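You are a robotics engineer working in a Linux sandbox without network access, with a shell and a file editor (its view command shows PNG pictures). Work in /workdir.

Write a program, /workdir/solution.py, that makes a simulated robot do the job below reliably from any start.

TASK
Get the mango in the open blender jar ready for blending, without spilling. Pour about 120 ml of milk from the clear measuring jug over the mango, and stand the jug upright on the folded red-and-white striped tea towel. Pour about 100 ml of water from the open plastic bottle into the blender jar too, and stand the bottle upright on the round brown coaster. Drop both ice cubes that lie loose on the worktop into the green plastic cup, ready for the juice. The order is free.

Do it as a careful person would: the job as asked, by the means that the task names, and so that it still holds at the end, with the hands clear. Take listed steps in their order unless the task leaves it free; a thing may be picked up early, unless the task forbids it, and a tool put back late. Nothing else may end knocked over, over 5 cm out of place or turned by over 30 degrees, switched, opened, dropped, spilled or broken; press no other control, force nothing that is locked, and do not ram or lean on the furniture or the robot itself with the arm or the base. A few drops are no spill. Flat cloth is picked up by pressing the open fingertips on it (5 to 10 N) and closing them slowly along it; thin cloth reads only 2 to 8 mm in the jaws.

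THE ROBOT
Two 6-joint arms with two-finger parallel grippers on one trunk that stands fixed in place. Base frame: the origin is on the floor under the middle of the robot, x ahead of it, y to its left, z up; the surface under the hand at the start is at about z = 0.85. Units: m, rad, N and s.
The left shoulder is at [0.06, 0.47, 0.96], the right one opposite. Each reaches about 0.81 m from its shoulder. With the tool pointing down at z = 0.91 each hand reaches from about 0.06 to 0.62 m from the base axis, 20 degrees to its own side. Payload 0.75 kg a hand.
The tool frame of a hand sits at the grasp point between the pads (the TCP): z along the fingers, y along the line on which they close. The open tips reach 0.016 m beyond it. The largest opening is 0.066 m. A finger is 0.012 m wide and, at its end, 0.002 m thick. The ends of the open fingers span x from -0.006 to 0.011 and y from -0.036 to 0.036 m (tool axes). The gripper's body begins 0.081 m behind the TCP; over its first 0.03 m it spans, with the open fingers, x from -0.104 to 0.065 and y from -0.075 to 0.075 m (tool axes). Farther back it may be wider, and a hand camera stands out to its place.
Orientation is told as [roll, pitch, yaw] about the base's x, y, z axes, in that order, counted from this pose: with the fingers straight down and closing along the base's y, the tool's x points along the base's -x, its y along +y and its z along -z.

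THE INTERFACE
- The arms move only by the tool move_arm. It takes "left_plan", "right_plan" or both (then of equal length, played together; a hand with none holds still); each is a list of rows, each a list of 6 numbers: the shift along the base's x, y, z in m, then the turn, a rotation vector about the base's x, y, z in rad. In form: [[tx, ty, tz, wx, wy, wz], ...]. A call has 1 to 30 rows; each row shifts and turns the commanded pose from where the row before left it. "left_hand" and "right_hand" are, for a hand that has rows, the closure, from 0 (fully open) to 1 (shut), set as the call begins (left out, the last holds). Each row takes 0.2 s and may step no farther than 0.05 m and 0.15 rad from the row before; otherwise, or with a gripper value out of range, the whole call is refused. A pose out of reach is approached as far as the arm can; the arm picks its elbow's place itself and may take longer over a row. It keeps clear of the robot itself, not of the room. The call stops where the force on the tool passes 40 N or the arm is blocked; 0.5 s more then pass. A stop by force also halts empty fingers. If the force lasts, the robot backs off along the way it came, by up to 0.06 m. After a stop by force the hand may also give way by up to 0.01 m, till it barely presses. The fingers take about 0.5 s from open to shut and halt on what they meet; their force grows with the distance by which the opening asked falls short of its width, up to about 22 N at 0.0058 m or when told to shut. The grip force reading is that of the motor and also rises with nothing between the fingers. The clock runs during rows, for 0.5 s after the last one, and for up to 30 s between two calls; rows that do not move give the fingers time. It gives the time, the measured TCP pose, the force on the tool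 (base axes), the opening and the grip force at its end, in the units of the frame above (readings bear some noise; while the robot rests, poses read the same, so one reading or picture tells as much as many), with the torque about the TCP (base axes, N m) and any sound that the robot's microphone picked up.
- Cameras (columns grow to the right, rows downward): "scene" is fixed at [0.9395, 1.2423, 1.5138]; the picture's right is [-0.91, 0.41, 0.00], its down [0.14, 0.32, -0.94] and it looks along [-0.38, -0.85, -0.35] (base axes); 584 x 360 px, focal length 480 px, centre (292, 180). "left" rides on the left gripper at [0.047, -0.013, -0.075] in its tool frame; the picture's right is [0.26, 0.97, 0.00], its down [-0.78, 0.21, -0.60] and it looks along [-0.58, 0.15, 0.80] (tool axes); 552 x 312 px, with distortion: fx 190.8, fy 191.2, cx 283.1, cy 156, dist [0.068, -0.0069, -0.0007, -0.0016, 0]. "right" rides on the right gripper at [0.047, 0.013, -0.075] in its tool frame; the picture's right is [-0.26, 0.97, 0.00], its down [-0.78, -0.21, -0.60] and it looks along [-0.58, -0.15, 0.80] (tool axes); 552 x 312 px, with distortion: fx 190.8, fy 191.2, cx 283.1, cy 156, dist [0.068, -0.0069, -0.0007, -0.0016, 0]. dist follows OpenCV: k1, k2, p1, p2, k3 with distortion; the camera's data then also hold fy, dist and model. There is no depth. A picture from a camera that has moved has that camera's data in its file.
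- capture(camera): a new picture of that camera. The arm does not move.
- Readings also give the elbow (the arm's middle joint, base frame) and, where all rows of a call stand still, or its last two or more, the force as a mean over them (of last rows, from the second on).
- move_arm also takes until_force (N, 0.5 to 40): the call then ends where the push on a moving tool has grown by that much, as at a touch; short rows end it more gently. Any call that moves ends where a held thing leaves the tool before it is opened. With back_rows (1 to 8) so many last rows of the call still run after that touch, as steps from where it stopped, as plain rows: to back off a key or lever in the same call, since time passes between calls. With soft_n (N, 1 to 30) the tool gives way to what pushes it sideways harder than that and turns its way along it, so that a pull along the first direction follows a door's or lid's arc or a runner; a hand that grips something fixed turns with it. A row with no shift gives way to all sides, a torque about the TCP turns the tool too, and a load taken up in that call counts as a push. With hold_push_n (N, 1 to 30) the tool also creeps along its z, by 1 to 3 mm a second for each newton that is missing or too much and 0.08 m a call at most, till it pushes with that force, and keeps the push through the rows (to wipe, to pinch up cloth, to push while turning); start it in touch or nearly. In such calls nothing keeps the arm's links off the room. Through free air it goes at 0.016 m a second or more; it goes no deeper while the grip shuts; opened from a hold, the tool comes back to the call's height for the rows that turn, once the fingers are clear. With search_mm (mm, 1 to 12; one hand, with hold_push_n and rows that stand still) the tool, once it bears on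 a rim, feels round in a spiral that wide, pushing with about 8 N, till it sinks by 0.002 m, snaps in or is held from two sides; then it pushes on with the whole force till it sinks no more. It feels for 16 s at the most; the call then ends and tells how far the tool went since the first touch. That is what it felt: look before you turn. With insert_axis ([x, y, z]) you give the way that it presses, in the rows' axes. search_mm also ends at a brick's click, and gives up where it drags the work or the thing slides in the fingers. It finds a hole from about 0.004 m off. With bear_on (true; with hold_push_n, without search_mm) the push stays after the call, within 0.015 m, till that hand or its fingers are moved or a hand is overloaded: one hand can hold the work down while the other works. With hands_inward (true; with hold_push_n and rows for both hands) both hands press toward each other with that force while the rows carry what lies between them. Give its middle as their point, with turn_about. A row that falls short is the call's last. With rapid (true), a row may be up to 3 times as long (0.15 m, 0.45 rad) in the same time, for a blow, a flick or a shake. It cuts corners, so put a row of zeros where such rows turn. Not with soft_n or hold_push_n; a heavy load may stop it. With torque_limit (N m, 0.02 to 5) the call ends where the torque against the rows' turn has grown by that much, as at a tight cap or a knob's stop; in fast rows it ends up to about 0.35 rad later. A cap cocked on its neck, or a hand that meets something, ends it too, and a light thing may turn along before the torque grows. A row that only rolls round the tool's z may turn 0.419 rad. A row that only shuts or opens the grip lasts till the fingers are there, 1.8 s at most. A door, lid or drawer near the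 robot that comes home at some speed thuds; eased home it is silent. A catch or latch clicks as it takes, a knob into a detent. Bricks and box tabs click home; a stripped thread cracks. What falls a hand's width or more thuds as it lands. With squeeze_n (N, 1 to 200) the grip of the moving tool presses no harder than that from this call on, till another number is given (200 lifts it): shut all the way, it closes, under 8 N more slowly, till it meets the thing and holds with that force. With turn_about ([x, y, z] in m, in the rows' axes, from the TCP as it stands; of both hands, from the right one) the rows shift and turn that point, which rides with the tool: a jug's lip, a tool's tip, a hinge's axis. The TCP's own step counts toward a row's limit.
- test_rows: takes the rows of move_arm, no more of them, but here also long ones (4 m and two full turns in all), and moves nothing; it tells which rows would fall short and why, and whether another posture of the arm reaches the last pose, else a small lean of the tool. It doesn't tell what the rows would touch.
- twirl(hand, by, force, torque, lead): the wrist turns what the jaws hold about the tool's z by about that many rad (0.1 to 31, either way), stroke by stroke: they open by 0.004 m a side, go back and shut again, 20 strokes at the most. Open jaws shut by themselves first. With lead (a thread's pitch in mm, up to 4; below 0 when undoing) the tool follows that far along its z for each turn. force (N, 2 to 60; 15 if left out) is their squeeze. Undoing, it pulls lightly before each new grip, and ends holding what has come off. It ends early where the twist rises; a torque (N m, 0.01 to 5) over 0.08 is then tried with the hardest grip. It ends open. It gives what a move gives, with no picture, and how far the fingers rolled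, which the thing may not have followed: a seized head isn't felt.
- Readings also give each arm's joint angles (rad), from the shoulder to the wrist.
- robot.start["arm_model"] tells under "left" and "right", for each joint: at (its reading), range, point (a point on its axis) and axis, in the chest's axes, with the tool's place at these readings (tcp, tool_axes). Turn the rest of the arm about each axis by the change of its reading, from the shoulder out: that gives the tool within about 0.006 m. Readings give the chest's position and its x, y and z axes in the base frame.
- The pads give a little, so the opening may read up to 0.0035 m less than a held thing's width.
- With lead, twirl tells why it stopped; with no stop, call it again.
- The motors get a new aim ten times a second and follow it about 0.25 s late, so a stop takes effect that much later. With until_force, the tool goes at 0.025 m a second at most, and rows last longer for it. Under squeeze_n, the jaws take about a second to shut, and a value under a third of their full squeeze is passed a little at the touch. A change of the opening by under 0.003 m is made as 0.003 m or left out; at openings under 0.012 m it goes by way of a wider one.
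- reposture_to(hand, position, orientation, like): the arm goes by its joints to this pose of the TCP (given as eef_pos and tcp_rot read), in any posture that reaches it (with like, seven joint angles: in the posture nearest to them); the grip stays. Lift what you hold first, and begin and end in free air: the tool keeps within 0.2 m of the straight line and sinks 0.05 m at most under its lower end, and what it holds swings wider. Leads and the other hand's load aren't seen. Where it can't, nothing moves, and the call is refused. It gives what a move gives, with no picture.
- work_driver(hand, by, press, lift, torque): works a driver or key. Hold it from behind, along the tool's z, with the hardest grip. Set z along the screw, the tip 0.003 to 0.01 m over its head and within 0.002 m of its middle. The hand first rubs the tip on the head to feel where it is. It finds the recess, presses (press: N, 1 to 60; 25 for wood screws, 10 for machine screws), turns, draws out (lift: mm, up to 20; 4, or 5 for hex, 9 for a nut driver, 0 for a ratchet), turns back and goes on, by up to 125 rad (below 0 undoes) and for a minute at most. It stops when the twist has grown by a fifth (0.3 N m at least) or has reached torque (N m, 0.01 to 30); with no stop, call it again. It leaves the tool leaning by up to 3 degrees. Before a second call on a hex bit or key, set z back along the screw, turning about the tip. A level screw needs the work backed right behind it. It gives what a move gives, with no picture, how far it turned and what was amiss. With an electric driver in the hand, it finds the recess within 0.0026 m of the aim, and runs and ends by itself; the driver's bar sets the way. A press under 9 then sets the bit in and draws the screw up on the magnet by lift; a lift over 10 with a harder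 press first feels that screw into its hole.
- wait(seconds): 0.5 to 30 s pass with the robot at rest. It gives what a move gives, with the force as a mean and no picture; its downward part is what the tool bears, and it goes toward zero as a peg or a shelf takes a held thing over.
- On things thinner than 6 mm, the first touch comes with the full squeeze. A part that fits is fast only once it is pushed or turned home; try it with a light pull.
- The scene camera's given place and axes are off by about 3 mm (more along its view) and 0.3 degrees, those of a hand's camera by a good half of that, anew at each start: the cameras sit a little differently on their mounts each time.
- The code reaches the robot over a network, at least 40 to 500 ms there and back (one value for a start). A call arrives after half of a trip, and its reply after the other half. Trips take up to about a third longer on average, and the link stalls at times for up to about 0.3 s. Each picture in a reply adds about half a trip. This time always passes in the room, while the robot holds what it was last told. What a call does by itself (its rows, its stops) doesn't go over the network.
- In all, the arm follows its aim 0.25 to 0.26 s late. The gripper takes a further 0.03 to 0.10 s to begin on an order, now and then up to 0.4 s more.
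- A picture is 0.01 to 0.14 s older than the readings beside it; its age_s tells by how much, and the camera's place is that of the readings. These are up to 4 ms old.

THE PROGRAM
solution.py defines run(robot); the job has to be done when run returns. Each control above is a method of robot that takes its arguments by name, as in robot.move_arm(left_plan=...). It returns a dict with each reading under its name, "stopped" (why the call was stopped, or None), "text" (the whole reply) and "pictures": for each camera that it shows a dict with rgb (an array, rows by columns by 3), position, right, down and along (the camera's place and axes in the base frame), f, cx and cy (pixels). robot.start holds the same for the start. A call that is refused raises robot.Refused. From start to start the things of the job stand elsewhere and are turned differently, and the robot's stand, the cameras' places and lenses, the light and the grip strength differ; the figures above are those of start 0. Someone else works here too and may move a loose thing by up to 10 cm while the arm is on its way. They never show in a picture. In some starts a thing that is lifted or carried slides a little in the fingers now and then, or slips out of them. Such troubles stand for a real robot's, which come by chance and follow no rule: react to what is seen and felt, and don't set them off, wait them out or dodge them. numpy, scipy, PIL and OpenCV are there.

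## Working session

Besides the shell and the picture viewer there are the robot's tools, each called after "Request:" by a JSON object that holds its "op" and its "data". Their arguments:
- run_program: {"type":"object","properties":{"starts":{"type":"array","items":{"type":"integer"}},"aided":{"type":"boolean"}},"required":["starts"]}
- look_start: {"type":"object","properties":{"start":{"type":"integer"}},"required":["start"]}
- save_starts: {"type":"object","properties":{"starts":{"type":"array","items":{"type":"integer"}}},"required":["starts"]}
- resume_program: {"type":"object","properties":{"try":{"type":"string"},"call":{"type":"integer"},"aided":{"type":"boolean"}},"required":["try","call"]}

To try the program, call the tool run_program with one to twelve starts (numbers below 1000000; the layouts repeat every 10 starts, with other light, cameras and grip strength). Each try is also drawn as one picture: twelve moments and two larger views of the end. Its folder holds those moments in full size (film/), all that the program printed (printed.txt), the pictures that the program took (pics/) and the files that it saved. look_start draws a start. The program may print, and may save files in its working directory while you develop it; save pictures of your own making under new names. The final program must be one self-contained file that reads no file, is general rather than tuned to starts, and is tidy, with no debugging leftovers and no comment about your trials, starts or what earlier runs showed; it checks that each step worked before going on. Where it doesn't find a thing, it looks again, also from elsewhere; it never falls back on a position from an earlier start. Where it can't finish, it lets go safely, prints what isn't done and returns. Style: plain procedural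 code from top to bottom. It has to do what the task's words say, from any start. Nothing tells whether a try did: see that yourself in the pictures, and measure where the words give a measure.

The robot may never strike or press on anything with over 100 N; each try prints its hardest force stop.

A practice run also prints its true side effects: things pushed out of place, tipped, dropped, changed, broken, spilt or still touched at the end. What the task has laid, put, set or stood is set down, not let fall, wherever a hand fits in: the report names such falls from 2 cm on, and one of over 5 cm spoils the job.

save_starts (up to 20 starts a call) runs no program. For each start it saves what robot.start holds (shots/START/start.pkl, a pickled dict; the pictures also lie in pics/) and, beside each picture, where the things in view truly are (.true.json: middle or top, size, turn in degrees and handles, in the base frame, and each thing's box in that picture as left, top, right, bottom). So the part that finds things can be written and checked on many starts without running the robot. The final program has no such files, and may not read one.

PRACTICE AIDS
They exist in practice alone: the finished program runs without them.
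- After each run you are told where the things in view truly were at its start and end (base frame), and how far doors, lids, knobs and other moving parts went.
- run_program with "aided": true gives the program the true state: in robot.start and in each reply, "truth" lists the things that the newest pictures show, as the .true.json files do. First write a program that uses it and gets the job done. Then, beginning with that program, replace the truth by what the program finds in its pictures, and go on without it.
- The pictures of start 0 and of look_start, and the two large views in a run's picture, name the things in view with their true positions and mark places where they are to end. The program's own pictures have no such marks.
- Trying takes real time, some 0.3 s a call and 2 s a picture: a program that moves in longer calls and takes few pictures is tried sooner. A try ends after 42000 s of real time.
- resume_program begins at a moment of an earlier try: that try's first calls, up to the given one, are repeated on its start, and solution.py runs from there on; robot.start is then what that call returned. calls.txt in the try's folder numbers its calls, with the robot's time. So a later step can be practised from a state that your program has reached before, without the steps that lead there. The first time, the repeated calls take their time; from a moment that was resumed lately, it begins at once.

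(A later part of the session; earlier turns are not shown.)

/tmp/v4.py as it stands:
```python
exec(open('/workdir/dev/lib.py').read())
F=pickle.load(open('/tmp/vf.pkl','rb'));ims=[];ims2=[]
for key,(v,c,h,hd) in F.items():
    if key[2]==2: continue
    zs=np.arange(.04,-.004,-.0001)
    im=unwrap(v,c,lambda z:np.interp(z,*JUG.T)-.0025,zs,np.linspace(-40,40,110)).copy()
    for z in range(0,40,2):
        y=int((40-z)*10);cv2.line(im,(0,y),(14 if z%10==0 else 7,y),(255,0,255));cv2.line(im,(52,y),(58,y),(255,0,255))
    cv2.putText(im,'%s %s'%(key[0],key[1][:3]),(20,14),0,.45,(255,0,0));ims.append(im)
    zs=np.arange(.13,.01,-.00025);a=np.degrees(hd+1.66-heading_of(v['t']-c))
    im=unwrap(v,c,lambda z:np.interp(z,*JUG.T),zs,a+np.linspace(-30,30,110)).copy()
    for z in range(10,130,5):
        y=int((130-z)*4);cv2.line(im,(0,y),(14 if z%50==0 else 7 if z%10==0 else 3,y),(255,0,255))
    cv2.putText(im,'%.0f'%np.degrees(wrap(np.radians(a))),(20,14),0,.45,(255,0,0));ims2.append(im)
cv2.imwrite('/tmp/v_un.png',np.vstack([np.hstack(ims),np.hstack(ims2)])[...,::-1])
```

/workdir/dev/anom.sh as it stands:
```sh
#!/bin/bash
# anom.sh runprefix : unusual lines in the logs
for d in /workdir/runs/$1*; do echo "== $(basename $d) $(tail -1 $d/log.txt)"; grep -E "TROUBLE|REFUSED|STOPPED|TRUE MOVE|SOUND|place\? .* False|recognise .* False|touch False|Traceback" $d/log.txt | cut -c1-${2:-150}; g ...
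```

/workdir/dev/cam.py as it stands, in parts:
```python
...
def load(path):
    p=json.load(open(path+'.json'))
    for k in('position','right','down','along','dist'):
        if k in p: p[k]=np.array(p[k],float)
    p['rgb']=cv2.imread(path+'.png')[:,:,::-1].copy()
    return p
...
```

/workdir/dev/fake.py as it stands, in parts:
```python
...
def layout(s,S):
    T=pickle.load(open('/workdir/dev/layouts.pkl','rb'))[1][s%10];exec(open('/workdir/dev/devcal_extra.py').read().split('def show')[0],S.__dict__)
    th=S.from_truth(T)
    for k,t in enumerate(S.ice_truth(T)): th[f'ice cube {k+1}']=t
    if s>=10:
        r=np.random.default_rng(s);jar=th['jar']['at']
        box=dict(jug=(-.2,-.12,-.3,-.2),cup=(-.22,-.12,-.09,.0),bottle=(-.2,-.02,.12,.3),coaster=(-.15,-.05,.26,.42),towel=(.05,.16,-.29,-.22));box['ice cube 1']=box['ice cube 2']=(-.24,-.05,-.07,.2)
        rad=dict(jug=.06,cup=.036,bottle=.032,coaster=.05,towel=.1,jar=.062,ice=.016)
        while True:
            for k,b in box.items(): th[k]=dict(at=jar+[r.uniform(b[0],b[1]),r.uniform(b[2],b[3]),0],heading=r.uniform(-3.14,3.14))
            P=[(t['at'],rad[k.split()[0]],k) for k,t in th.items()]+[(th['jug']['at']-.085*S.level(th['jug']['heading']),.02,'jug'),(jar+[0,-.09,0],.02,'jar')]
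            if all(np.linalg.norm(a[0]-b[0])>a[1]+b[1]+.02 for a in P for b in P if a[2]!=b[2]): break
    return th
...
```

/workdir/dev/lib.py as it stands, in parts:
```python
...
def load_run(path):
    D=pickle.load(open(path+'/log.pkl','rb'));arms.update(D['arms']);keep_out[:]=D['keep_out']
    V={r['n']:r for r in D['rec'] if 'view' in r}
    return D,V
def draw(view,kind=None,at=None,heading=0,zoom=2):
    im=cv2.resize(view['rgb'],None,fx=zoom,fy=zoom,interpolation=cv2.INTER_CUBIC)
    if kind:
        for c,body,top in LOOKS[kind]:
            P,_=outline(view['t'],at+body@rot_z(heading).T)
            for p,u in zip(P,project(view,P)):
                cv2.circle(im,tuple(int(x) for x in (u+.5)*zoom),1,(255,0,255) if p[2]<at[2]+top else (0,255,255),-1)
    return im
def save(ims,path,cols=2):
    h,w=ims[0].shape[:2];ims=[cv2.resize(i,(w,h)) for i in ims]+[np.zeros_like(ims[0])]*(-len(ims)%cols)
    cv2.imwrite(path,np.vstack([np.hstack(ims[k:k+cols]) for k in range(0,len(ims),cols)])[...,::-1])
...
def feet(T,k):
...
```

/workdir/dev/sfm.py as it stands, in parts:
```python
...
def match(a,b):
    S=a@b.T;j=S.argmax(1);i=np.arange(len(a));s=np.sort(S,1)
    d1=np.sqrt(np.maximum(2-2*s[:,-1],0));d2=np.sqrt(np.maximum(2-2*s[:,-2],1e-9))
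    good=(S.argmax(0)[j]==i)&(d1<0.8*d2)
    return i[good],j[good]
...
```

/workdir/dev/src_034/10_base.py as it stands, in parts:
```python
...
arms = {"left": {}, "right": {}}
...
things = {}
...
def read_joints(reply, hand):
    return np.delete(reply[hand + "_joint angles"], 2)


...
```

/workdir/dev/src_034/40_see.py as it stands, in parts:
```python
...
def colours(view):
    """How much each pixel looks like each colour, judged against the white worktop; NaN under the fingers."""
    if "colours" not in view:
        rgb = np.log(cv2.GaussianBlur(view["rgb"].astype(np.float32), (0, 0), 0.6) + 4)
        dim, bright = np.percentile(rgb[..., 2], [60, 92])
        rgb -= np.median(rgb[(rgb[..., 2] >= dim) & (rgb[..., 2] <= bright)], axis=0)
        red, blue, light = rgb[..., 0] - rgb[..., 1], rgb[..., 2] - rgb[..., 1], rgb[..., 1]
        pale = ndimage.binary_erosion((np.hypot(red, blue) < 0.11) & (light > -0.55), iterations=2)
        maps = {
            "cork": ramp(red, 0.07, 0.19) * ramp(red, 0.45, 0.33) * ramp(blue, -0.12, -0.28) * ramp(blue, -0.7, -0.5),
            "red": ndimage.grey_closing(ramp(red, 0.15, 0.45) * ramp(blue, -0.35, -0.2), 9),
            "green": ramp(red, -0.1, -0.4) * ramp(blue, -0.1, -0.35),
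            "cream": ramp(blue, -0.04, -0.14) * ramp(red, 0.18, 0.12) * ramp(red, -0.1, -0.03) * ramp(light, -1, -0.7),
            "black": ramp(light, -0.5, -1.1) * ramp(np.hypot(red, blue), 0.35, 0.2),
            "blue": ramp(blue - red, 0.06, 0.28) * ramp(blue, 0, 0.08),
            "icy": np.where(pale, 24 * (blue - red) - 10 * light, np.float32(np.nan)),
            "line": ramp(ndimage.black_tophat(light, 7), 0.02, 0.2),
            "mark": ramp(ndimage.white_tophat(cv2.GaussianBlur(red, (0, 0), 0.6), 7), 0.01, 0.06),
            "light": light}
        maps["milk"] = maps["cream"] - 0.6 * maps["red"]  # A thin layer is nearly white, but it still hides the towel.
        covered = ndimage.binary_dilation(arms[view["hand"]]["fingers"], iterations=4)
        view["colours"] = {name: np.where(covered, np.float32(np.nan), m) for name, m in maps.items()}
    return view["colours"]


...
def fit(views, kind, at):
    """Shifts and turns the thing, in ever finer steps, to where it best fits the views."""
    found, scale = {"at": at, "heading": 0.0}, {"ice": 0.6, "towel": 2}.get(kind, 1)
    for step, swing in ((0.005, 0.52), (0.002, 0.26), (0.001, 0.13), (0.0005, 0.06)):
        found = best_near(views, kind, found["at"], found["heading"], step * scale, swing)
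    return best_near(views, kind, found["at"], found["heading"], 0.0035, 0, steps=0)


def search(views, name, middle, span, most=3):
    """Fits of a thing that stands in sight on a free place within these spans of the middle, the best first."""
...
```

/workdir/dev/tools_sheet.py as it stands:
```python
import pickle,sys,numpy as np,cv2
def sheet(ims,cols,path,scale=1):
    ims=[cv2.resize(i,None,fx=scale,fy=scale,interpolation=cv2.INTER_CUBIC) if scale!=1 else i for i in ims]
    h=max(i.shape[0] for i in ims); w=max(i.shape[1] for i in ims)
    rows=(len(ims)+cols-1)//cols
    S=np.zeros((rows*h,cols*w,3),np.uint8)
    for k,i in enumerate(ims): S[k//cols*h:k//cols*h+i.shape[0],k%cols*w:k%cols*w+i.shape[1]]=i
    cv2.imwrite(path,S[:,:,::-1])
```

Request:
{"op": "run_program", "data": {"starts": [25,23,27], "aided": true}}

```text
start 25: the program ran to its end; ended at 206 s after 147 calls; force stops 0; side effects: none; picture: runs/035_start25/film.png
truly, at the start (base frame, m): measuring jug middle [0.349, -0.271, 0.922], turned -40.0 degrees; blender jar middle [0.48, -0.024, 0.966], turned -90.0 degrees; folded tea towel middle [0.637, -0.223, 0.858], turned 90.0 degrees; water bottle middle [0.395, 0.132, 0.956], turned 179.0 degrees; coaster middle [0.383, 0.294, 0.853], turned 97.0 degrees; plastic cup middle [0.268, -0.092, 0.9], turned 55.0 degrees; ice cube middle [0.382, -0.035, 0.861], turned 164.0 degrees; tea strainer middle [0.35, -0.5, 0.874], turned -90.0 degrees; drinking glass middle [0.54, -0.47, 0.912], turned -50.0 degrees; spoon middle [0.29, 0.7, 0.859], turned -90.0 degrees; drinking glass middle [0.55, -0.6, 0.912], turned -30.0 degrees; mango middle [0.618, 0.348, 0.883], turned -28.0 degrees; mango middle [0.65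, 0.427, 0.884], turned -20.0 degrees
truly, at the end (base frame, m): measuring jug middle [0.636, -0.244, 0.939], turned -113.0 degrees; blender jar middle [0.48, -0.024, 0.966], turned -90.0 degrees; folded tea towel middle [0.637, -0.213, 0.858], turned 89.0 degrees; water bottle middle [0.395, 0.132, 0.956], turned 179.0 degrees; coaster middle [0.383, 0.294, 0.853], turned 97.0 degrees; plastic cup middle [0.268, -0.092, 0.9], turned 55.0 degrees; ice cube middle [0.382, -0.035, 0.861], turned 164.0 degrees; drinking glass middle [0.54, -0.47, 0.912], turned -50.0 degrees; drinking glass middle [0.55, -0.6, 0.912], turned -30.0 degrees; tea strainer middle [0.35, -0.5, 0.874], turned -90.0 degrees; mango piece middle [0.466, -0.016, 0.975], turned -21.0 degrees; mango piece middle [0.485, 0.02, 0.989], turned -16.0 degrees; spoon middle [0.29, 0.7, 0.859], turned -90.0 degrees; blender cord middle [0.89, -0.314, 0.864]; flowered glass pitcher middle [0.908, -0.315, 0.958], turned -98.0 degrees; mango middle [0.618, 0.348, 0.883], turned -28.0 degrees
truly, parts that move: blender speed dial turns from 0 (shut) to 120 (open) degrees: 0 at the start, 0 to 0 on the way, 0 at the end; pulse button slides from 0 (shut) to 3 (open) mm: -0 at the start, -0 to -0 on the way, -0 at the end; drive coupling turns from 0 (shut) to 360 (open) degrees: -0 at the start, -0 to -0 on the way, -0 at the end
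{'liquid': 'milk', 'amount': 100, 'vessel': 'jug', 'mat': 'towel', 'hand': 'right', 'poured': 97.22674828382246, 'tipped fully': np.False_, 'stood': True}

start 23: the program ran to its end; ended at 235 s after 159 calls; force stops 0; side effects: none; picture: runs/035_start23/film.png
truly, at the start (base frame, m): measuring jug middle [0.322, -0.177, 0.922], turned -31.0 degrees; blender jar middle [0.48, 0.026, 0.966], turned -90.0 degrees; folded tea towel middle [0.636, -0.227, 0.858], turned -28.0 degrees; water bottle middle [0.413, 0.212, 0.956], turned 171.0 degrees; coaster middle [0.401, 0.352, 0.853], turned -44.0 degrees; plastic cup middle [0.263, 0.0, 0.9], turned 11.0 degrees; tea strainer middle [0.35, -0.45, 0.874], turned -90.0 degrees; drinking glass middle [0.54, -0.42, 0.912], turned -50.0 degrees; drinking glass middle [0.55, -0.55, 0.912], turned -30.0 degrees; spoon middle [0.29, 0.75, 0.859], turned -90.0 degrees; mango middle [0.618, 0.398, 0.883], turned -28.0 degrees; mango middle [0.65, 0.477, 0.884], turned -20.0 degrees
truly, at the end (base frame, m): measuring jug middle [0.617, -0.231, 0.939], turned -121.0 degrees; blender jar middle [0.48, 0.026, 0.966], turned -90.0 degrees; folded tea towel middle [0.637, -0.221, 0.858], turned -29.0 degrees; water bottle middle [0.413, 0.212, 0.956], turned 171.0 degrees; coaster middle [0.401, 0.352, 0.853], turned -44.0 degrees; plastic cup middle [0.263, 0.0, 0.9], turned 11.0 degrees; drinking glass middle [0.54, -0.42, 0.912], turned -50.0 degrees; tea strainer middle [0.35, -0.45, 0.874], turned -90.0 degrees; mango piece middle [0.466, 0.034, 0.975], turned -21.0 degrees; mango piece middle [0.485, 0.07, 0.989], turned -16.0 degrees; drinking glass middle [0.55, -0.55, 0.912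], turned -30.0 degrees; blender speed dial middle [0.595, 0.15, 0.936], turned to 0.0 degrees (shut 0.0, open 120.0); mango middle [0.618, 0.398, 0.883], turned -28.0 degrees; blender cord middle [0.89, -0.264, 0.864]; pulse button middle [0.603, 0.17, 0.902], slid to -0.0 (shut 0.0, open 0.003); flowered glass pitcher middle [0.908, -0.265, 0.958], turned -98.0 degrees
truly, parts that move: blender speed dial turns from 0 (shut) to 120 (open) degrees: 0 at the start, 0 to 0 on the way, 0 at the end; pulse button slides from 0 (shut) to 3 (open) mm: -0 at the start, -0 to -0 on the way, -0 at the end; drive coupling turns from 0 (shut) to 360 (open) degrees: -0 at the start, -0 to -0 on the way, -0 at the end; safety pin slides from 0 (shut) to 5 (open) mm: -0 at the start, -0 to -0 on the way, -0 at the end
{'liquid': 'milk', 'amount': 100, 'vessel': 'jug', 'mat': 'towel', 'hand': 'right', 'poured': 99.92975274736882, 'tipped fully': np.False_, 'stood': True}

start 27: the program ran to its end; ended at 206 s after 154 calls; force stops 0; side effects: none; picture: runs/035_start27/film.png
truly, at the start (base frame, m): measuring jug middle [0.352, -0.216, 0.922], turned 131.0 degrees; blender jar middle [0.53, 0.026, 0.966], turned -90.0 degrees; folded tea towel middle [0.661, -0.212, 0.858], turned 98.0 degrees; water bottle middle [0.338, 0.222, 0.956], turned -136.0 degrees; coaster middle [0.413, 0.404, 0.853], turned 92.0 degrees; ice cube middle [0.359, 0.084, 0.861], turned 13.0 degrees; plastic cup middle [0.392, -0.016, 0.9], turned -178.0 degrees; tea strainer middle [0.4, -0.45, 0.874], turned -90.0 degrees; spoon middle [0.34, 0.75, 0.859], turned -90.0 degrees; drinking glass middle [0.59, -0.42, 0.912], turned -50.0 degrees; drinking glass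 middle [0.6, -0.55, 0.912], turned -30.0 degrees
truly, at the end (base frame, m): measuring jug middle [0.641, -0.203, 0.939], turned 151.0 degrees; blender jar middle [0.53, 0.026, 0.966], turned -90.0 degrees; folded tea towel middle [0.663, -0.215, 0.858], turned 99.0 degrees; water bottle middle [0.338, 0.222, 0.956], turned -136.0 degrees; coaster middle [0.413, 0.404, 0.853], turned 92.0 degrees; plastic cup middle [0.392, -0.016, 0.9], turned -178.0 degrees; drinking glass middle [0.59, -0.42, 0.912], turned -50.0 degrees; tea strainer middle [0.4, -0.45, 0.874], turned -90.0 degrees; drinking glass middle [0.6, -0.55, 0.912], turned -30.0 degrees; mango piece middle [0.516, 0.034, 0.975], turned -21.0 degrees; mango piece middle [0.535, 0.07, 0.989], turned -16.0 degrees; blender cord middle [0.94, -0.264, 0.864]; flowered glass pitcher middle [0.958, -0.265, 0.958], turned -98.0 degrees
truly, parts that move: blender speed dial turns from 0 (shut) to 120 (open) degrees: 0 at the start, 0 to 0 on the way, 0 at the end; drive coupling turns from 0 (shut) to 360 (open) degrees: -0 at the start, -0 to -0 on the way, -0 at the end; pulse button slides from 0 (shut) to 3 (open) mm: -0 at the start, -0 to -0 on the way, -0 at the end
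{'liquid': 'milk', 'amount': 100, 'vessel': 'jug', 'mat': 'towel', 'hand': 'right', 'poured': 99.4157169694605, 'tipped fully': np.False_, 'stood': True}
```

```bash
cd /workdir; export OMP_NUM_THREADS=1 OPENBLAS_NUM_THREADS=1; python3 /tmp/v3.py 035; python3 /tmp/v4.py; for d in runs/035*; do grep "level " $d/log.txt | grep -v "view of" | awk '{printf "%s%s ", $4,$5}' | tr -d "[',"; echo; done; dev/anom.sh 035
```

```text
109.7(11.3 109.7(45.5 109.6(49.4 109.5(52.6 109.6(57.0 109.6(59.8 110.5(63.3 118.8(66.8 122.0(67.6 123.7(68.1 125.7(69.1 127.1(69.2 127.6(69.2 128.3(69.9 128.6(61.2 128.7(10.5 
113.0(10.6 113.0(45.6 113.1(49.7 113.0(53.0 112.9(56.2 113.0(59.9 113.3(63.7 118.6(66.8 123.7(68.5 126.6(69.6 128.1(69.9 129.1(69.9 129.8(70.1 130.9(71.4 131.3(63.0 131.4(10.4 
113.6(10.3 113.8(46.0 113.8(50.0 113.9(52.8 113.9(56.3 113.8(59.9 113.9(63.3 116.8(66.8 123.1(69.8 126.7(70.8 128.4(70.8 129.2(70.8 130.1(71.5 130.6(71.6 131.7(72.4 132.2(63.8 132.2(10.1 
== 035_start23 159  234.8 end cpu 40
 50   83.8 recognise jug 1 False [err -7 2 6deg] of 0.61[err -7 2] 0.61[err -7 2] 0.11[err 188 96] 0.08[err 97 -49]
114  176.6 in place? towel False 0.44[err -22 27 2deg] 0.44[err -22 27 2deg] 0.44[err -22 27 2deg] 0.44[err -22 27 2deg]
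63:0.0088 
8:[0.433,0.141,0.861] 12:[0.286,0.089,0.861] 
== 035_start25 147  205.5 end cpu 40
 62   97.0 REFUSED reposture_to it found no way there; nothing moved
58:0.0096 
1:[0.382,-0.035,0.861] 12:[0.249,0.07,0.861] 
== 035_start27 154  206.2 end cpu 39
 65   97.3 REFUSED reposture_to it found no way there; nothing moved
58:0.0092 
1:[0.359,0.084,0.861] 12:[0.315,-0.015,0.861] 
```

View /tmp/v_un.png

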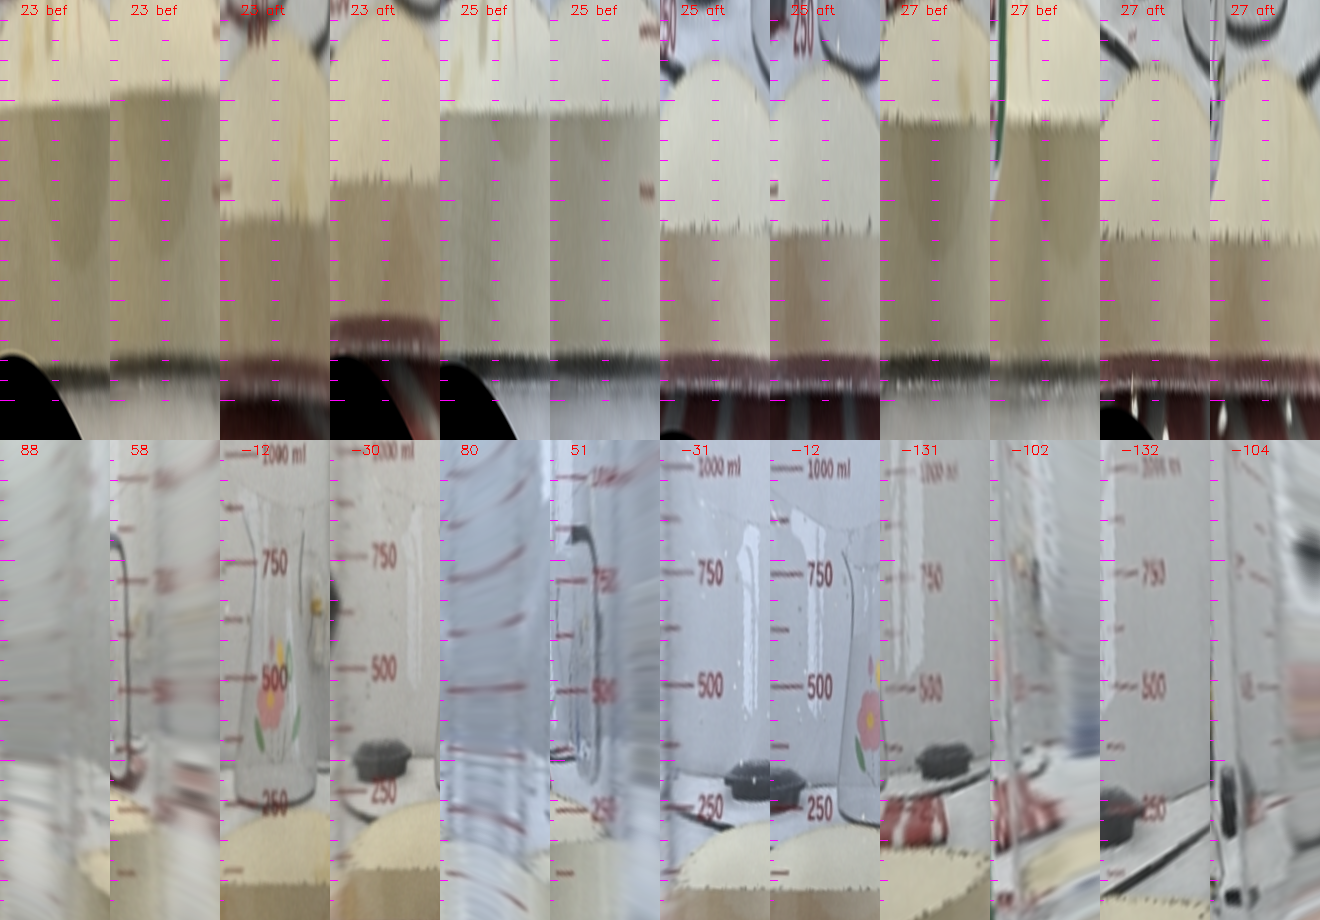

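```bash
cd /workdir; export OMP_NUM_THREADS=1 OPENBLAS_NUM_THREADS=1; awk '$1>=266 && $1<=284' runs/034_start42/log.txt | cut -c1-260; cat > /tmp/i1.py <<'EOF'
exec(open('/workdir/dev/lib.py').read())
D,V=load_run('/workdir/runs/034_start42');r=V[272];things.update(r['things']);v=r['view']
F=search([v],'ice cube 2',things['ice cube 2']['at'],(.14,.14))
a=draw(v,'ice',F[0]['at'],F[0]['heading']);m=np.nan_to_num(colours(v)['icy'],nan=-3);m=np.clip((m+3)/8*255,0,255).astype(np.uint8)
save([a,cv2.cvtColor(m,cv2.COLOR_GRAY2RGB)],'/tmp/i1.png',1)
EOF
python3 /tmp/i1.py
```

```text
269  359.8 right -> a view of the cup cost 0.61 gap 0.059 [ 0.7  0.2  1.2  0.2  1.6 -1. ] cpu 0.1
270  359.8 recognise cup 1 True [err 2 -5] of 0.62[err 2 -5] 0.63[err 2 -5] 0.62[err 1 -5] 0.62[err 1 -5]
271  361.6 right -> a view of the ice cube 2 cost 0.29 gap 0.083 [ 1.2  0.5  1.1  0.   1.3 -0.2] cpu 0.0
272  361.6 recognise ice cube 2 1 False [err -16 53 25deg] of 0.46[err 5 -4 -5deg] 0.97[err -16 53 25deg] 0.96[err -52 -7 37deg] 0.85[err -51 56 44deg]
273  363.9 right -> a view of the ice cube 2 cost 0.55 gap 0.120 [ 1.5  0.5  1.2 -0.4  1.1  0.9] cpu 0.0
274  363.9 recognise ice cube 2 2 True [err 5 -3 -5deg] of 0.64[err 5 -3 -5deg] 0.57[err -52 56 37deg] 0.63[err 5 -3 -5deg] 0.36[err -18 52 21deg]
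275  366.6 right -> the ice cube 2 cost 0.45 gap 0.035 [ 1.3  0.6  1.  -0.   1.3  0.2] cpu 0.0
276  366.6 in place? ice cube 2 True 0.99[err 2 -4 -5deg] 0.99[err 2 -4 -5deg] 0.30[err 79 -5 10deg] 0.30[err 78 -5 10deg]
277  368.1 grip right 0.046 -> 0.046 0.2
283  378.1 grip right 0 -> 0.0223 10.8
```

View /tmp/i1.png

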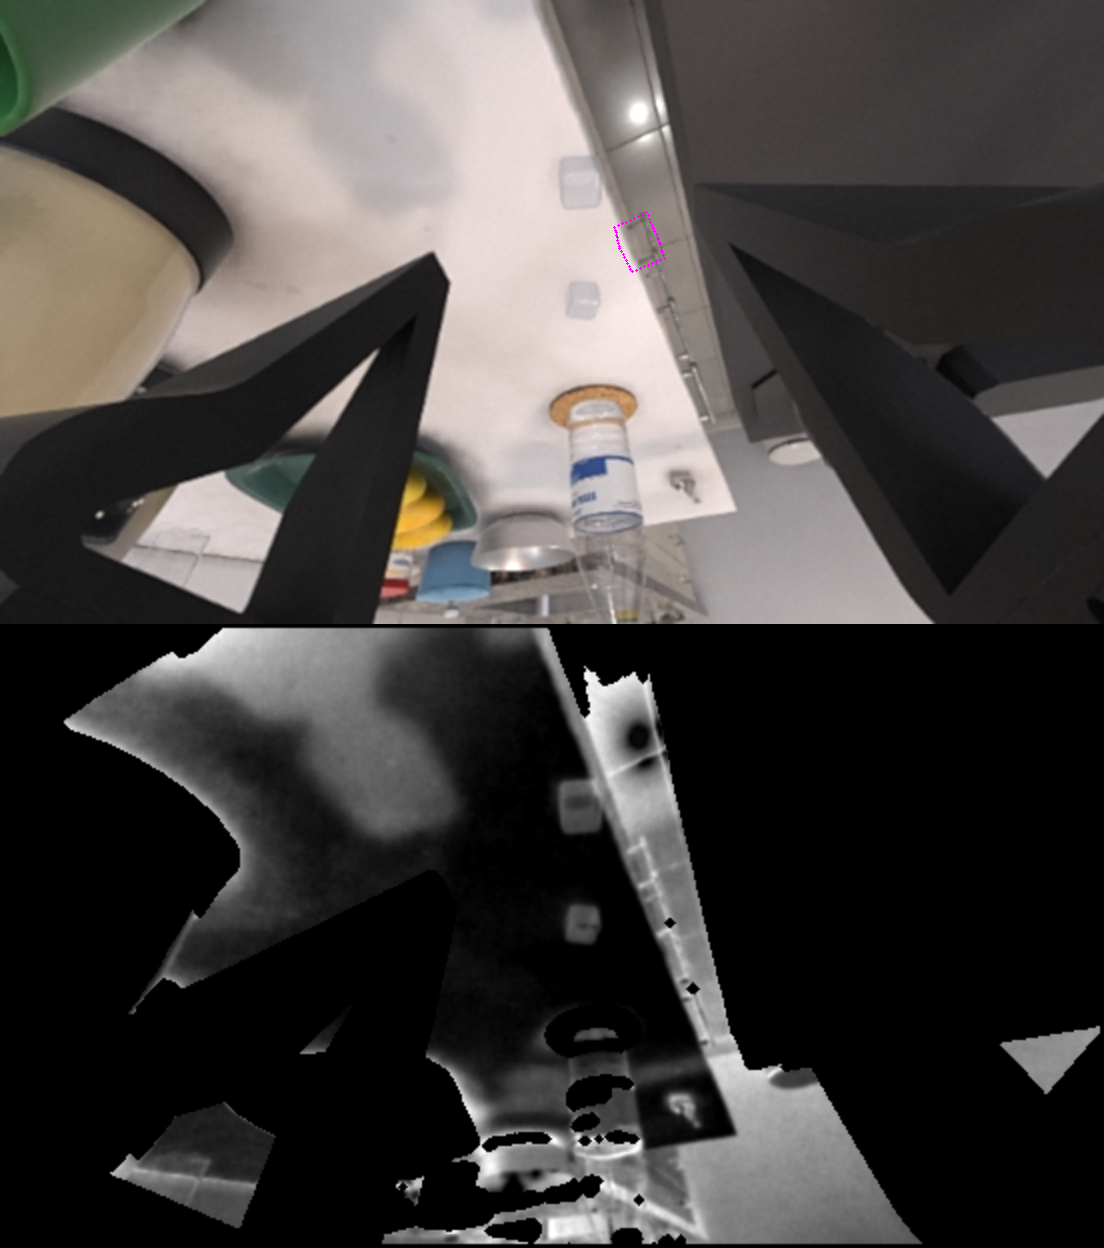

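```bash
cd /workdir/dev; cat icedata.py t_close.py; ls -la ../runs/*/log.pkl | awk '{print $9}' | cut -d/ -f3 | tr '\n' ' '
```

```text
"""builds dev/ice.pkl: per run arms, views (with call no, survey flag), true cubes standing on the table at that time"""
exec(open('/workdir/dev/lib.py').read())
import copy,os
out={}
for path in sorted(glob.glob('/workdir/runs/0*_start*/log.pkl')):
    run=path.split('/')[-2]
    if int(run[:3])<18: continue
    D,V=load_run(os.path.dirname(path))
    # initial cube places
    cubes0=[]
    for r in D['rec'][:40]:
        for at,a in feet(r['reply'].get('truth'),'ice'):
            if all(np.linalg.norm(at-c[0])>.005 for c in cubes0): cubes0.append((at,a))
    views=[]
    for n,r in V.items():
        v=dict(r['view']);v.pop('colours',None)
        v['R'],v['t']=camera_pose(v['hand'],v['q'],arms[v['hand']]['error'])
        views.append(dict(view=v,n=n,things=r['things'],seen=[c for c in feet(r['reply'].get('truth'),'ice') if abs(c[0][2]-TABLE)<.0015],load=r['load']))
    out[run]=dict(arms=copy.deepcopy(dict(arms)),keep=list(keep_out),views=views,cubes=cubes0)
    print(run,len(views),[c[0].round(3) for c in cubes0])
pickle.dump(out,open('/workdir/dev/ice.pkl','wb'))
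"""replays the logged close-up checks: t_close.py runglob [kinds]"""
exec(open('/workdir/dev/lib.py').read())
import re,copy
from multiprocessing import Pool
kinds=sys.argv[2:] or list(LOOKS)
def job(path):
    D,V=load_run(path);out=[];rng=np.random.default_rng(0)
    for l in open(path+'/log.txt'):
        m=re.match(r'\s*(\d+)\s+\S+ (in place\?|recognise) (ice cube \d|\w+) (True|False|\d)',l)
        if not m or int(m[1]) not in V: continue
        n,name=int(m[1]),m[3];k=kind_of(name);r=V[n];v=dict(r['view'])
        if k not in kinds or name not in r['things']: continue
        things.clear();things.update(copy.deepcopy(r['things']))
        for h in arms: arms[h]['load']=r['load'][h]
        T=[t for t in feet(r['reply'].get('truth'),k) if np.linalg.norm((t[0]-things[name]['at'])[:2])<.03]
        if not T: continue
        at0=things[name]['at'];f=fit([v],k,at0);e=(f['at']-T[0][0])[:2]*1000;d=(f['at']-at0)[:2]*1000
        wrong=0
        for a in rng.uniform(0,6.28,6):
            things[name]['at']=at0+rng.uniform(.025,.1)*level(a)
            if is_free(name,things[name]['at']): wrong+=is_in_place(v,name)
        things[name]['at']=at0+.07*level(a);F=search([v],name,things[name]['at'],(.14,.14))
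        good=bool(F) and np.linalg.norm(F[0]['at']-f['at'])<.006
        false=max([g['score'] for g in F if np.linalg.norm(g['at']-f['at'])>.03],default=0)
        out.append((k,m[2][:2],f['score'],e,d,wrong,good,false,path[-2:],n))
    return out
if __name__=='__main__':
    with Pool(2) as p: R=sum(p.map(job,[q[:-8] for q in sorted(glob.glob('/workdir/runs/'+sys.argv[1]+'/log.pkl'))],1),[])
    for k in kinds:
        for t in('re','in'):
            X=sorted([r for r in R if r[:2]==(k,t)],key=lambda r:r[2])
            if X: print(k,t,len(X),'low',*['%.2f(%s:%d)'%(r[2],r[8],r[9]) for r in X[:4]],'med %.2f'%X[len(X)//2][2],'| shift',*['%.0f(%s:%d)'%(np.linalg.norm(r[4]),r[8],r[9]) for r in sorted(X,key=lambda r:-np.linalg.norm(r[4]))[:3]],
              '| wrongly in place',[(r[8],r[9]) for r in X if r[5]],'| search missed',[(r[8],r[9],round(float(r[7]),2)) for r in X if not r[6]],'max false %.2f'%max(r[7] for r in X))
005_start7 006_start7 008_start7 010_start7 011_start7 012_start7 015_start7 016_start2 016_start7 017_start2 017_start7 018_start2 018_start7 019_start10 019_start12 019_start14 019_start16 020_start20 020_start22 020_start23 020_start24 020_start25 020_start26 020_start28 021_start30 021_start31 021_start33 021_start34 021_start36 021_start37 021_start38 021_start39 031_start40 031_start41 031_start42 031_start43 031_start44 031_start45 031_start46 031_start47 031_start48 031_start49 032_start11 032_start32 032_start40 032_start41 032_start43 032_start48 032_start49 033_start20 033_start22 033_start23 033_start25 033_start27 034_start25 034_start40 034_start42 034_start44 035_start23 035_start25 035_start27 
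```

```bash
cd /workdir/dev; export OMP_NUM_THREADS=1 OPENBLAS_NUM_THREADS=1; cat > t_ice2.py <<'EOF'
exec(open('/workdir/dev/lib.py').read())
import re,copy
from multiprocessing import Pool
L=pickle.load(open('/workdir/dev/layouts.pkl','rb'))[1]
SRC=open('/workdir/dev/src/40_see.py').read()
VAR=[-0.55,-0.45,-0.37]
def job(path):
    D,V=load_run(path);out=[];T=[t[0] for t in feet(L[int(path.split('start')[1])%10],'ice')]
    txt=open(path+'/log.txt').read().splitlines();todo=[]
    for l in txt:
        m=re.match(r'\s*(\d+)\s+\S+ (in place\?|recognise) (ice cube \d) (True|False|\d)',l)
        if m and int(m[1]) in V: todo.append((int(m[1]),m[3]))
    for n,name in todo:
        r=V[n];things.clear();things.update(copy.deepcopy(r['things']))
        if name not in things: continue
        last=[x for x in D['rec'] if x['n']<=n and 'left_joint angles' in x['reply']][-1]
        for h in arms: arms[h]['load']=None;arms[h]['q']=read_joints(last['reply'],h)
        at=min(T,key=lambda t:np.linalg.norm(t-things[name]['at']));row=[]
        for th in VAR:
            exec(SRC.replace('light > -0.55','light > %f'%th),globals());v=dict(r['view']);v.pop('colours',None)
            at0=things[name]['at'] if np.linalg.norm(things[name]['at']-at)<.02 else at
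            F=[fit([v],'ice',at0)]+search([v],name,at0,(.14,.14))
            row+=[max([f['score'] for f in F if np.linalg.norm(f['at']-at)<.02],default=0),max([f['score'] for f in F if min(np.linalg.norm(f['at']-t) for t in T)>.02],default=0)]
        out.append((path[-11:],n,*row))
    return out
if __name__=='__main__':
    P=[q[:-8] for g in ('020*','021*','031*','032*','034*') for q in sorted(glob.glob('/workdir/runs/'+g+'/log.pkl'))]
    with Pool(2) as p: R=sum(p.map(job,P,1),[])
    A=np.array([r[2:] for r in R]);print(len(R))
    for k,th in enumerate(VAR):
        t,f=A[:,2*k],A[:,2*k+1];print(th,'true low',np.sort(t)[:8].round(2),'false high',np.sort(f)[::-1][:8].round(2),'beaten',(f>np.maximum(1.3*t,.4)).sum(),'unconv',(t<.4).sum(),'false>.4',(f>.4).sum())
    for r in R:
        if min(r[2::2])<.5 or max(r[3::2])>.5: print(r[:2],np.round(r[2:],2))
EOF
time python3 t_ice2.py
```

```text
139
-0.55 true low [0.   0.   0.   0.18 0.45 0.46 0.46 0.48] false high [0.98 0.97 0.85 0.74 0.73 0.56 0.51 0.51] beaten 5 unconv 4 false>.4 23
-0.45 true low [0.   0.   0.   0.18 0.46 0.48 0.52 0.57] false high [0.79 0.79 0.73 0.71 0.56 0.51 0.5  0.5 ] beaten 5 unconv 4 false>.4 18
-0.37 true low [0.   0.   0.   0.18 0.41 0.47 0.61 0.61] false high [0.63 0.62 0.57 0.56 0.51 0.5  0.5  0.48] beaten 1 unconv 4 false>.4 16
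('020_start22', 228) [0.46 0.74 0.52 0.71 0.67 0.57]
('021_start33', 261) [0.59 0.16 0.59 0.16 0.41 0.17]
('021_start36', 213) [1.   0.51 1.   0.51 1.   0.51]
('031_start42', 229) [0.49 0.98 0.57 0.79 0.71 0.63]
('031_start43', 249) [0.18 0.1  0.18 0.16 0.18 0.19]
('031_start43', 253) [0.45 0.5  0.46 0.5  0.47 0.5 ]
('031_start43', 256) [0.   0.29 0.   0.27 0.   0.27]
('031_start43', 259) [0.   0.56 0.   0.56 0.   0.56]
('031_start43', 261) [0.   0.39 0.   0.38 0.   0.36]
('031_start45', 230) [1.   0.73 1.   0.45 1.   0.33]
('032_start32', 241) [0.48 0.85 0.48 0.73 0.67 0.35]
('032_start32', 247) [0.54 0.51 0.64 0.48 0.64 0.47]
('034_start42', 272) [0.46 0.97 0.58 0.79 0.68 0.62]
real	1m36.651s
user	3m6.606s
sys	0m3.294s
```

```bash
cd /workdir/dev; export OMP_NUM_THREADS=1 OPENBLAS_NUM_THREADS=1; sed -i 's/^VAR=.*/VAR=[-0.42,-0.39]/' t_ice2.py; python3 t_ice2.py; python3 t_survey.py '0[23][01]_*' ice > /tmp/s_old.txt; sed -i 's/(light > -0.55)/(light > -0.39)/' src/40_see.py; python3 t_survey.py '0[23][01]_*' ice > /tmp/s_new.txt; paste -d'\n' /tmp/s_old.txt /tmp/s_new.txt | cut -c1-90
```

```text
139
-0.42 true low [0.   0.   0.   0.18 0.47 0.54 0.59 0.61] false high [0.74 0.74 0.69 0.56 0.56 0.51 0.5  0.5 ] beaten 1 unconv 4 false>.4 17
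-0.39 true low [0.   0.   0.   0.18 0.47 0.59 0.61 0.61] false high [0.7  0.67 0.57 0.56 0.51 0.5  0.5  0.48] beaten 1 unconv 4 false>.4 16
('020_start22', 228) [0.67 0.69 0.67 0.57]
('021_start36', 213) [1.   0.51 1.   0.51]
('031_start42', 229) [0.71 0.74 0.71 0.7 ]
('031_start43', 249) [0.18 0.16 0.18 0.17]
('031_start43', 253) [0.47 0.5  0.47 0.5 ]
('031_start43', 256) [0.   0.27 0.   0.27]
('031_start43', 259) [0.   0.56 0.   0.56]
('031_start43', 261) [0.   0.38 0.   0.36]
('032_start32', 241) [0.54 0.56 0.67 0.35]
('034_start42', 272) [0.62 0.74 0.68 0.67]
020_start20  ice(14s) 0.86[6] 0.54[4] 0.17X 0.15X
020_start20  ice(14s) 0.86[6] 0.66[4] 0.17X 0.15X
020_start22  ice(14s) 0.96[4] 0.46[3] 0.15X 0.14X
020_start22  ice(14s) 0.96[4] 0.49[4] 0.14X 0.10X
020_start23  ice(14s) 0.81[5] 0.54[6] 0.15X 0.15X
020_start23  ice(14s) 0.81[5] 0.59[7] 0.11X 0.11X
020_start24  ice(15s) 0.86[2] 0.49[2] 0.20X 0.14X
020_start24  ice(14s) 0.86[2] 0.66[2] 0.12X 0.10X
020_start25  ice(14s) 0.88[3] 0.63[3] 0.15X
020_start25  ice(14s) 0.88[3] 0.64[3] 0.10X 0.07X
020_start26  ice(15s) 0.92[9] 0.78[9] 0.13X 0.11X
020_start26  ice(14s) 0.94[9] 0.82[8] 0.12X 0.11X
020_start28  ice(15s) 1.01[9] 0.91[8] 0.27X[-0.27  0.46]
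020_start28  ice(14s) 1.01[9] 0.91[8] 0.20X[0.   0.51] 0.08X
021_start30  ice(15s) 0.89[5] 0.58[4] 0.16X 0.14X
021_start30  ice(14s) 0.89[5] 0.67[3] 0.14X
021_start31  ice(15s) 0.90[6] 0.26[6] 0.13X 0.10X
021_start31  ice(14s) 0.90[6] 0.38[4] 0.11X 0.08X
021_start33  ice(14s) 0.69[5] 0.53[8] 0.11X 0.10X
021_start33  ice(14s) 0.69[5] 0.59[8] 0.11X 0.07X
021_start34  ice(14s) 0.88[1] 0.50[1] 0.10X 0.09X
021_start34  ice(14s) 0.88[1] 0.61[1] 0.11X 0.11X
021_start36  ice(14s) 0.92[7] 0.86[7] 0.14X 0.12X
021_start36  ice(14s) 0.92[7] 0.86[7] 0.12X 0.10X
021_start37  ice(14s) 0.98[5] 0.93[5] 0.18X 0.11X
021_start37  ice(14s) 0.98[5] 0.93[5] 0.09X 0.09X
021_start38  ice(15s) 1.00[8] 0.94[8] 0.18X 0.10X
021_start38  ice(14s) 1.00[8] 0.94[8] 0.18X 0.08X
021_start39  ice(14s) 1.00[8] 0.86[8] 0.19X 0.17X
021_start39  ice(14s) 1.00[8] 0.86[9] 0.19X 0.15X
031_start40  ice(14s) 0.86[8] 0.61[7] 0.14X 0.14X
031_start40  ice(14s) 0.86[8] 0.68[6] 0.15X 0.14X
031_start41  ice(14s) 0.89[5] 0.26[3] 0.10X 0.10X
031_start41  ice(14s) 0.89[5] 0.35[4] 0.09X 0.08X
031_start42  ice(14s) 0.96[6] 0.46[6] 0.26X[-0.22 -0.22] 0.16X
031_start42  ice(14s) 0.96[6] 0.52[6] 0.19X 0.14X
031_start43  ice(14s) 0.79[4] 0.62[9] 0.20X 0.14X
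031_start43  ice(15s) 0.79[4] 0.63[9] 0.13X 0.12X
031_start44  ice(14s) 0.79[1] 0.43[2] 0.12X 0.10X
031_start44  ice(14s) 0.79[1] 0.51[2] 0.10X 0.09X
031_start45  ice(13s) 0.85[3] 0.66[3] 0.20X[-0.26  0.48] 0.16X
031_start45  ice(14s) 0.85[3] 0.66[2] 0.12X 0.09X
031_start46  ice(14s) 0.91[5] 0.85[3] 0.18X 0.18X
031_start46  ice(14s) 0.93[5] 0.86[3] 0.11X 0.09X
031_start47  ice(14s) 0.92[2] 0.89[4] 0.13X 0.12X
031_start47  ice(14s) 0.92[2] 0.89[4] 0.10X 0.09X
031_start48  ice(14s) 0.94[7] 0.93[7] 0.31X[-0.1   0.23] 0.27X[0.   0.51]
031_start48  ice(14s) 0.94[7] 0.93[7] 0.27X[0.   0.51] 0.25X[-0.1   0.23]
031_start49  ice(14s) 0.99[3] 0.84[4] 0.24X[-0.18 -0.23] 0.17X
031_start49  ice(15s) 0.98[3] 0.84[4] 0.22X[-0.18 -0.23] 0.17X
```

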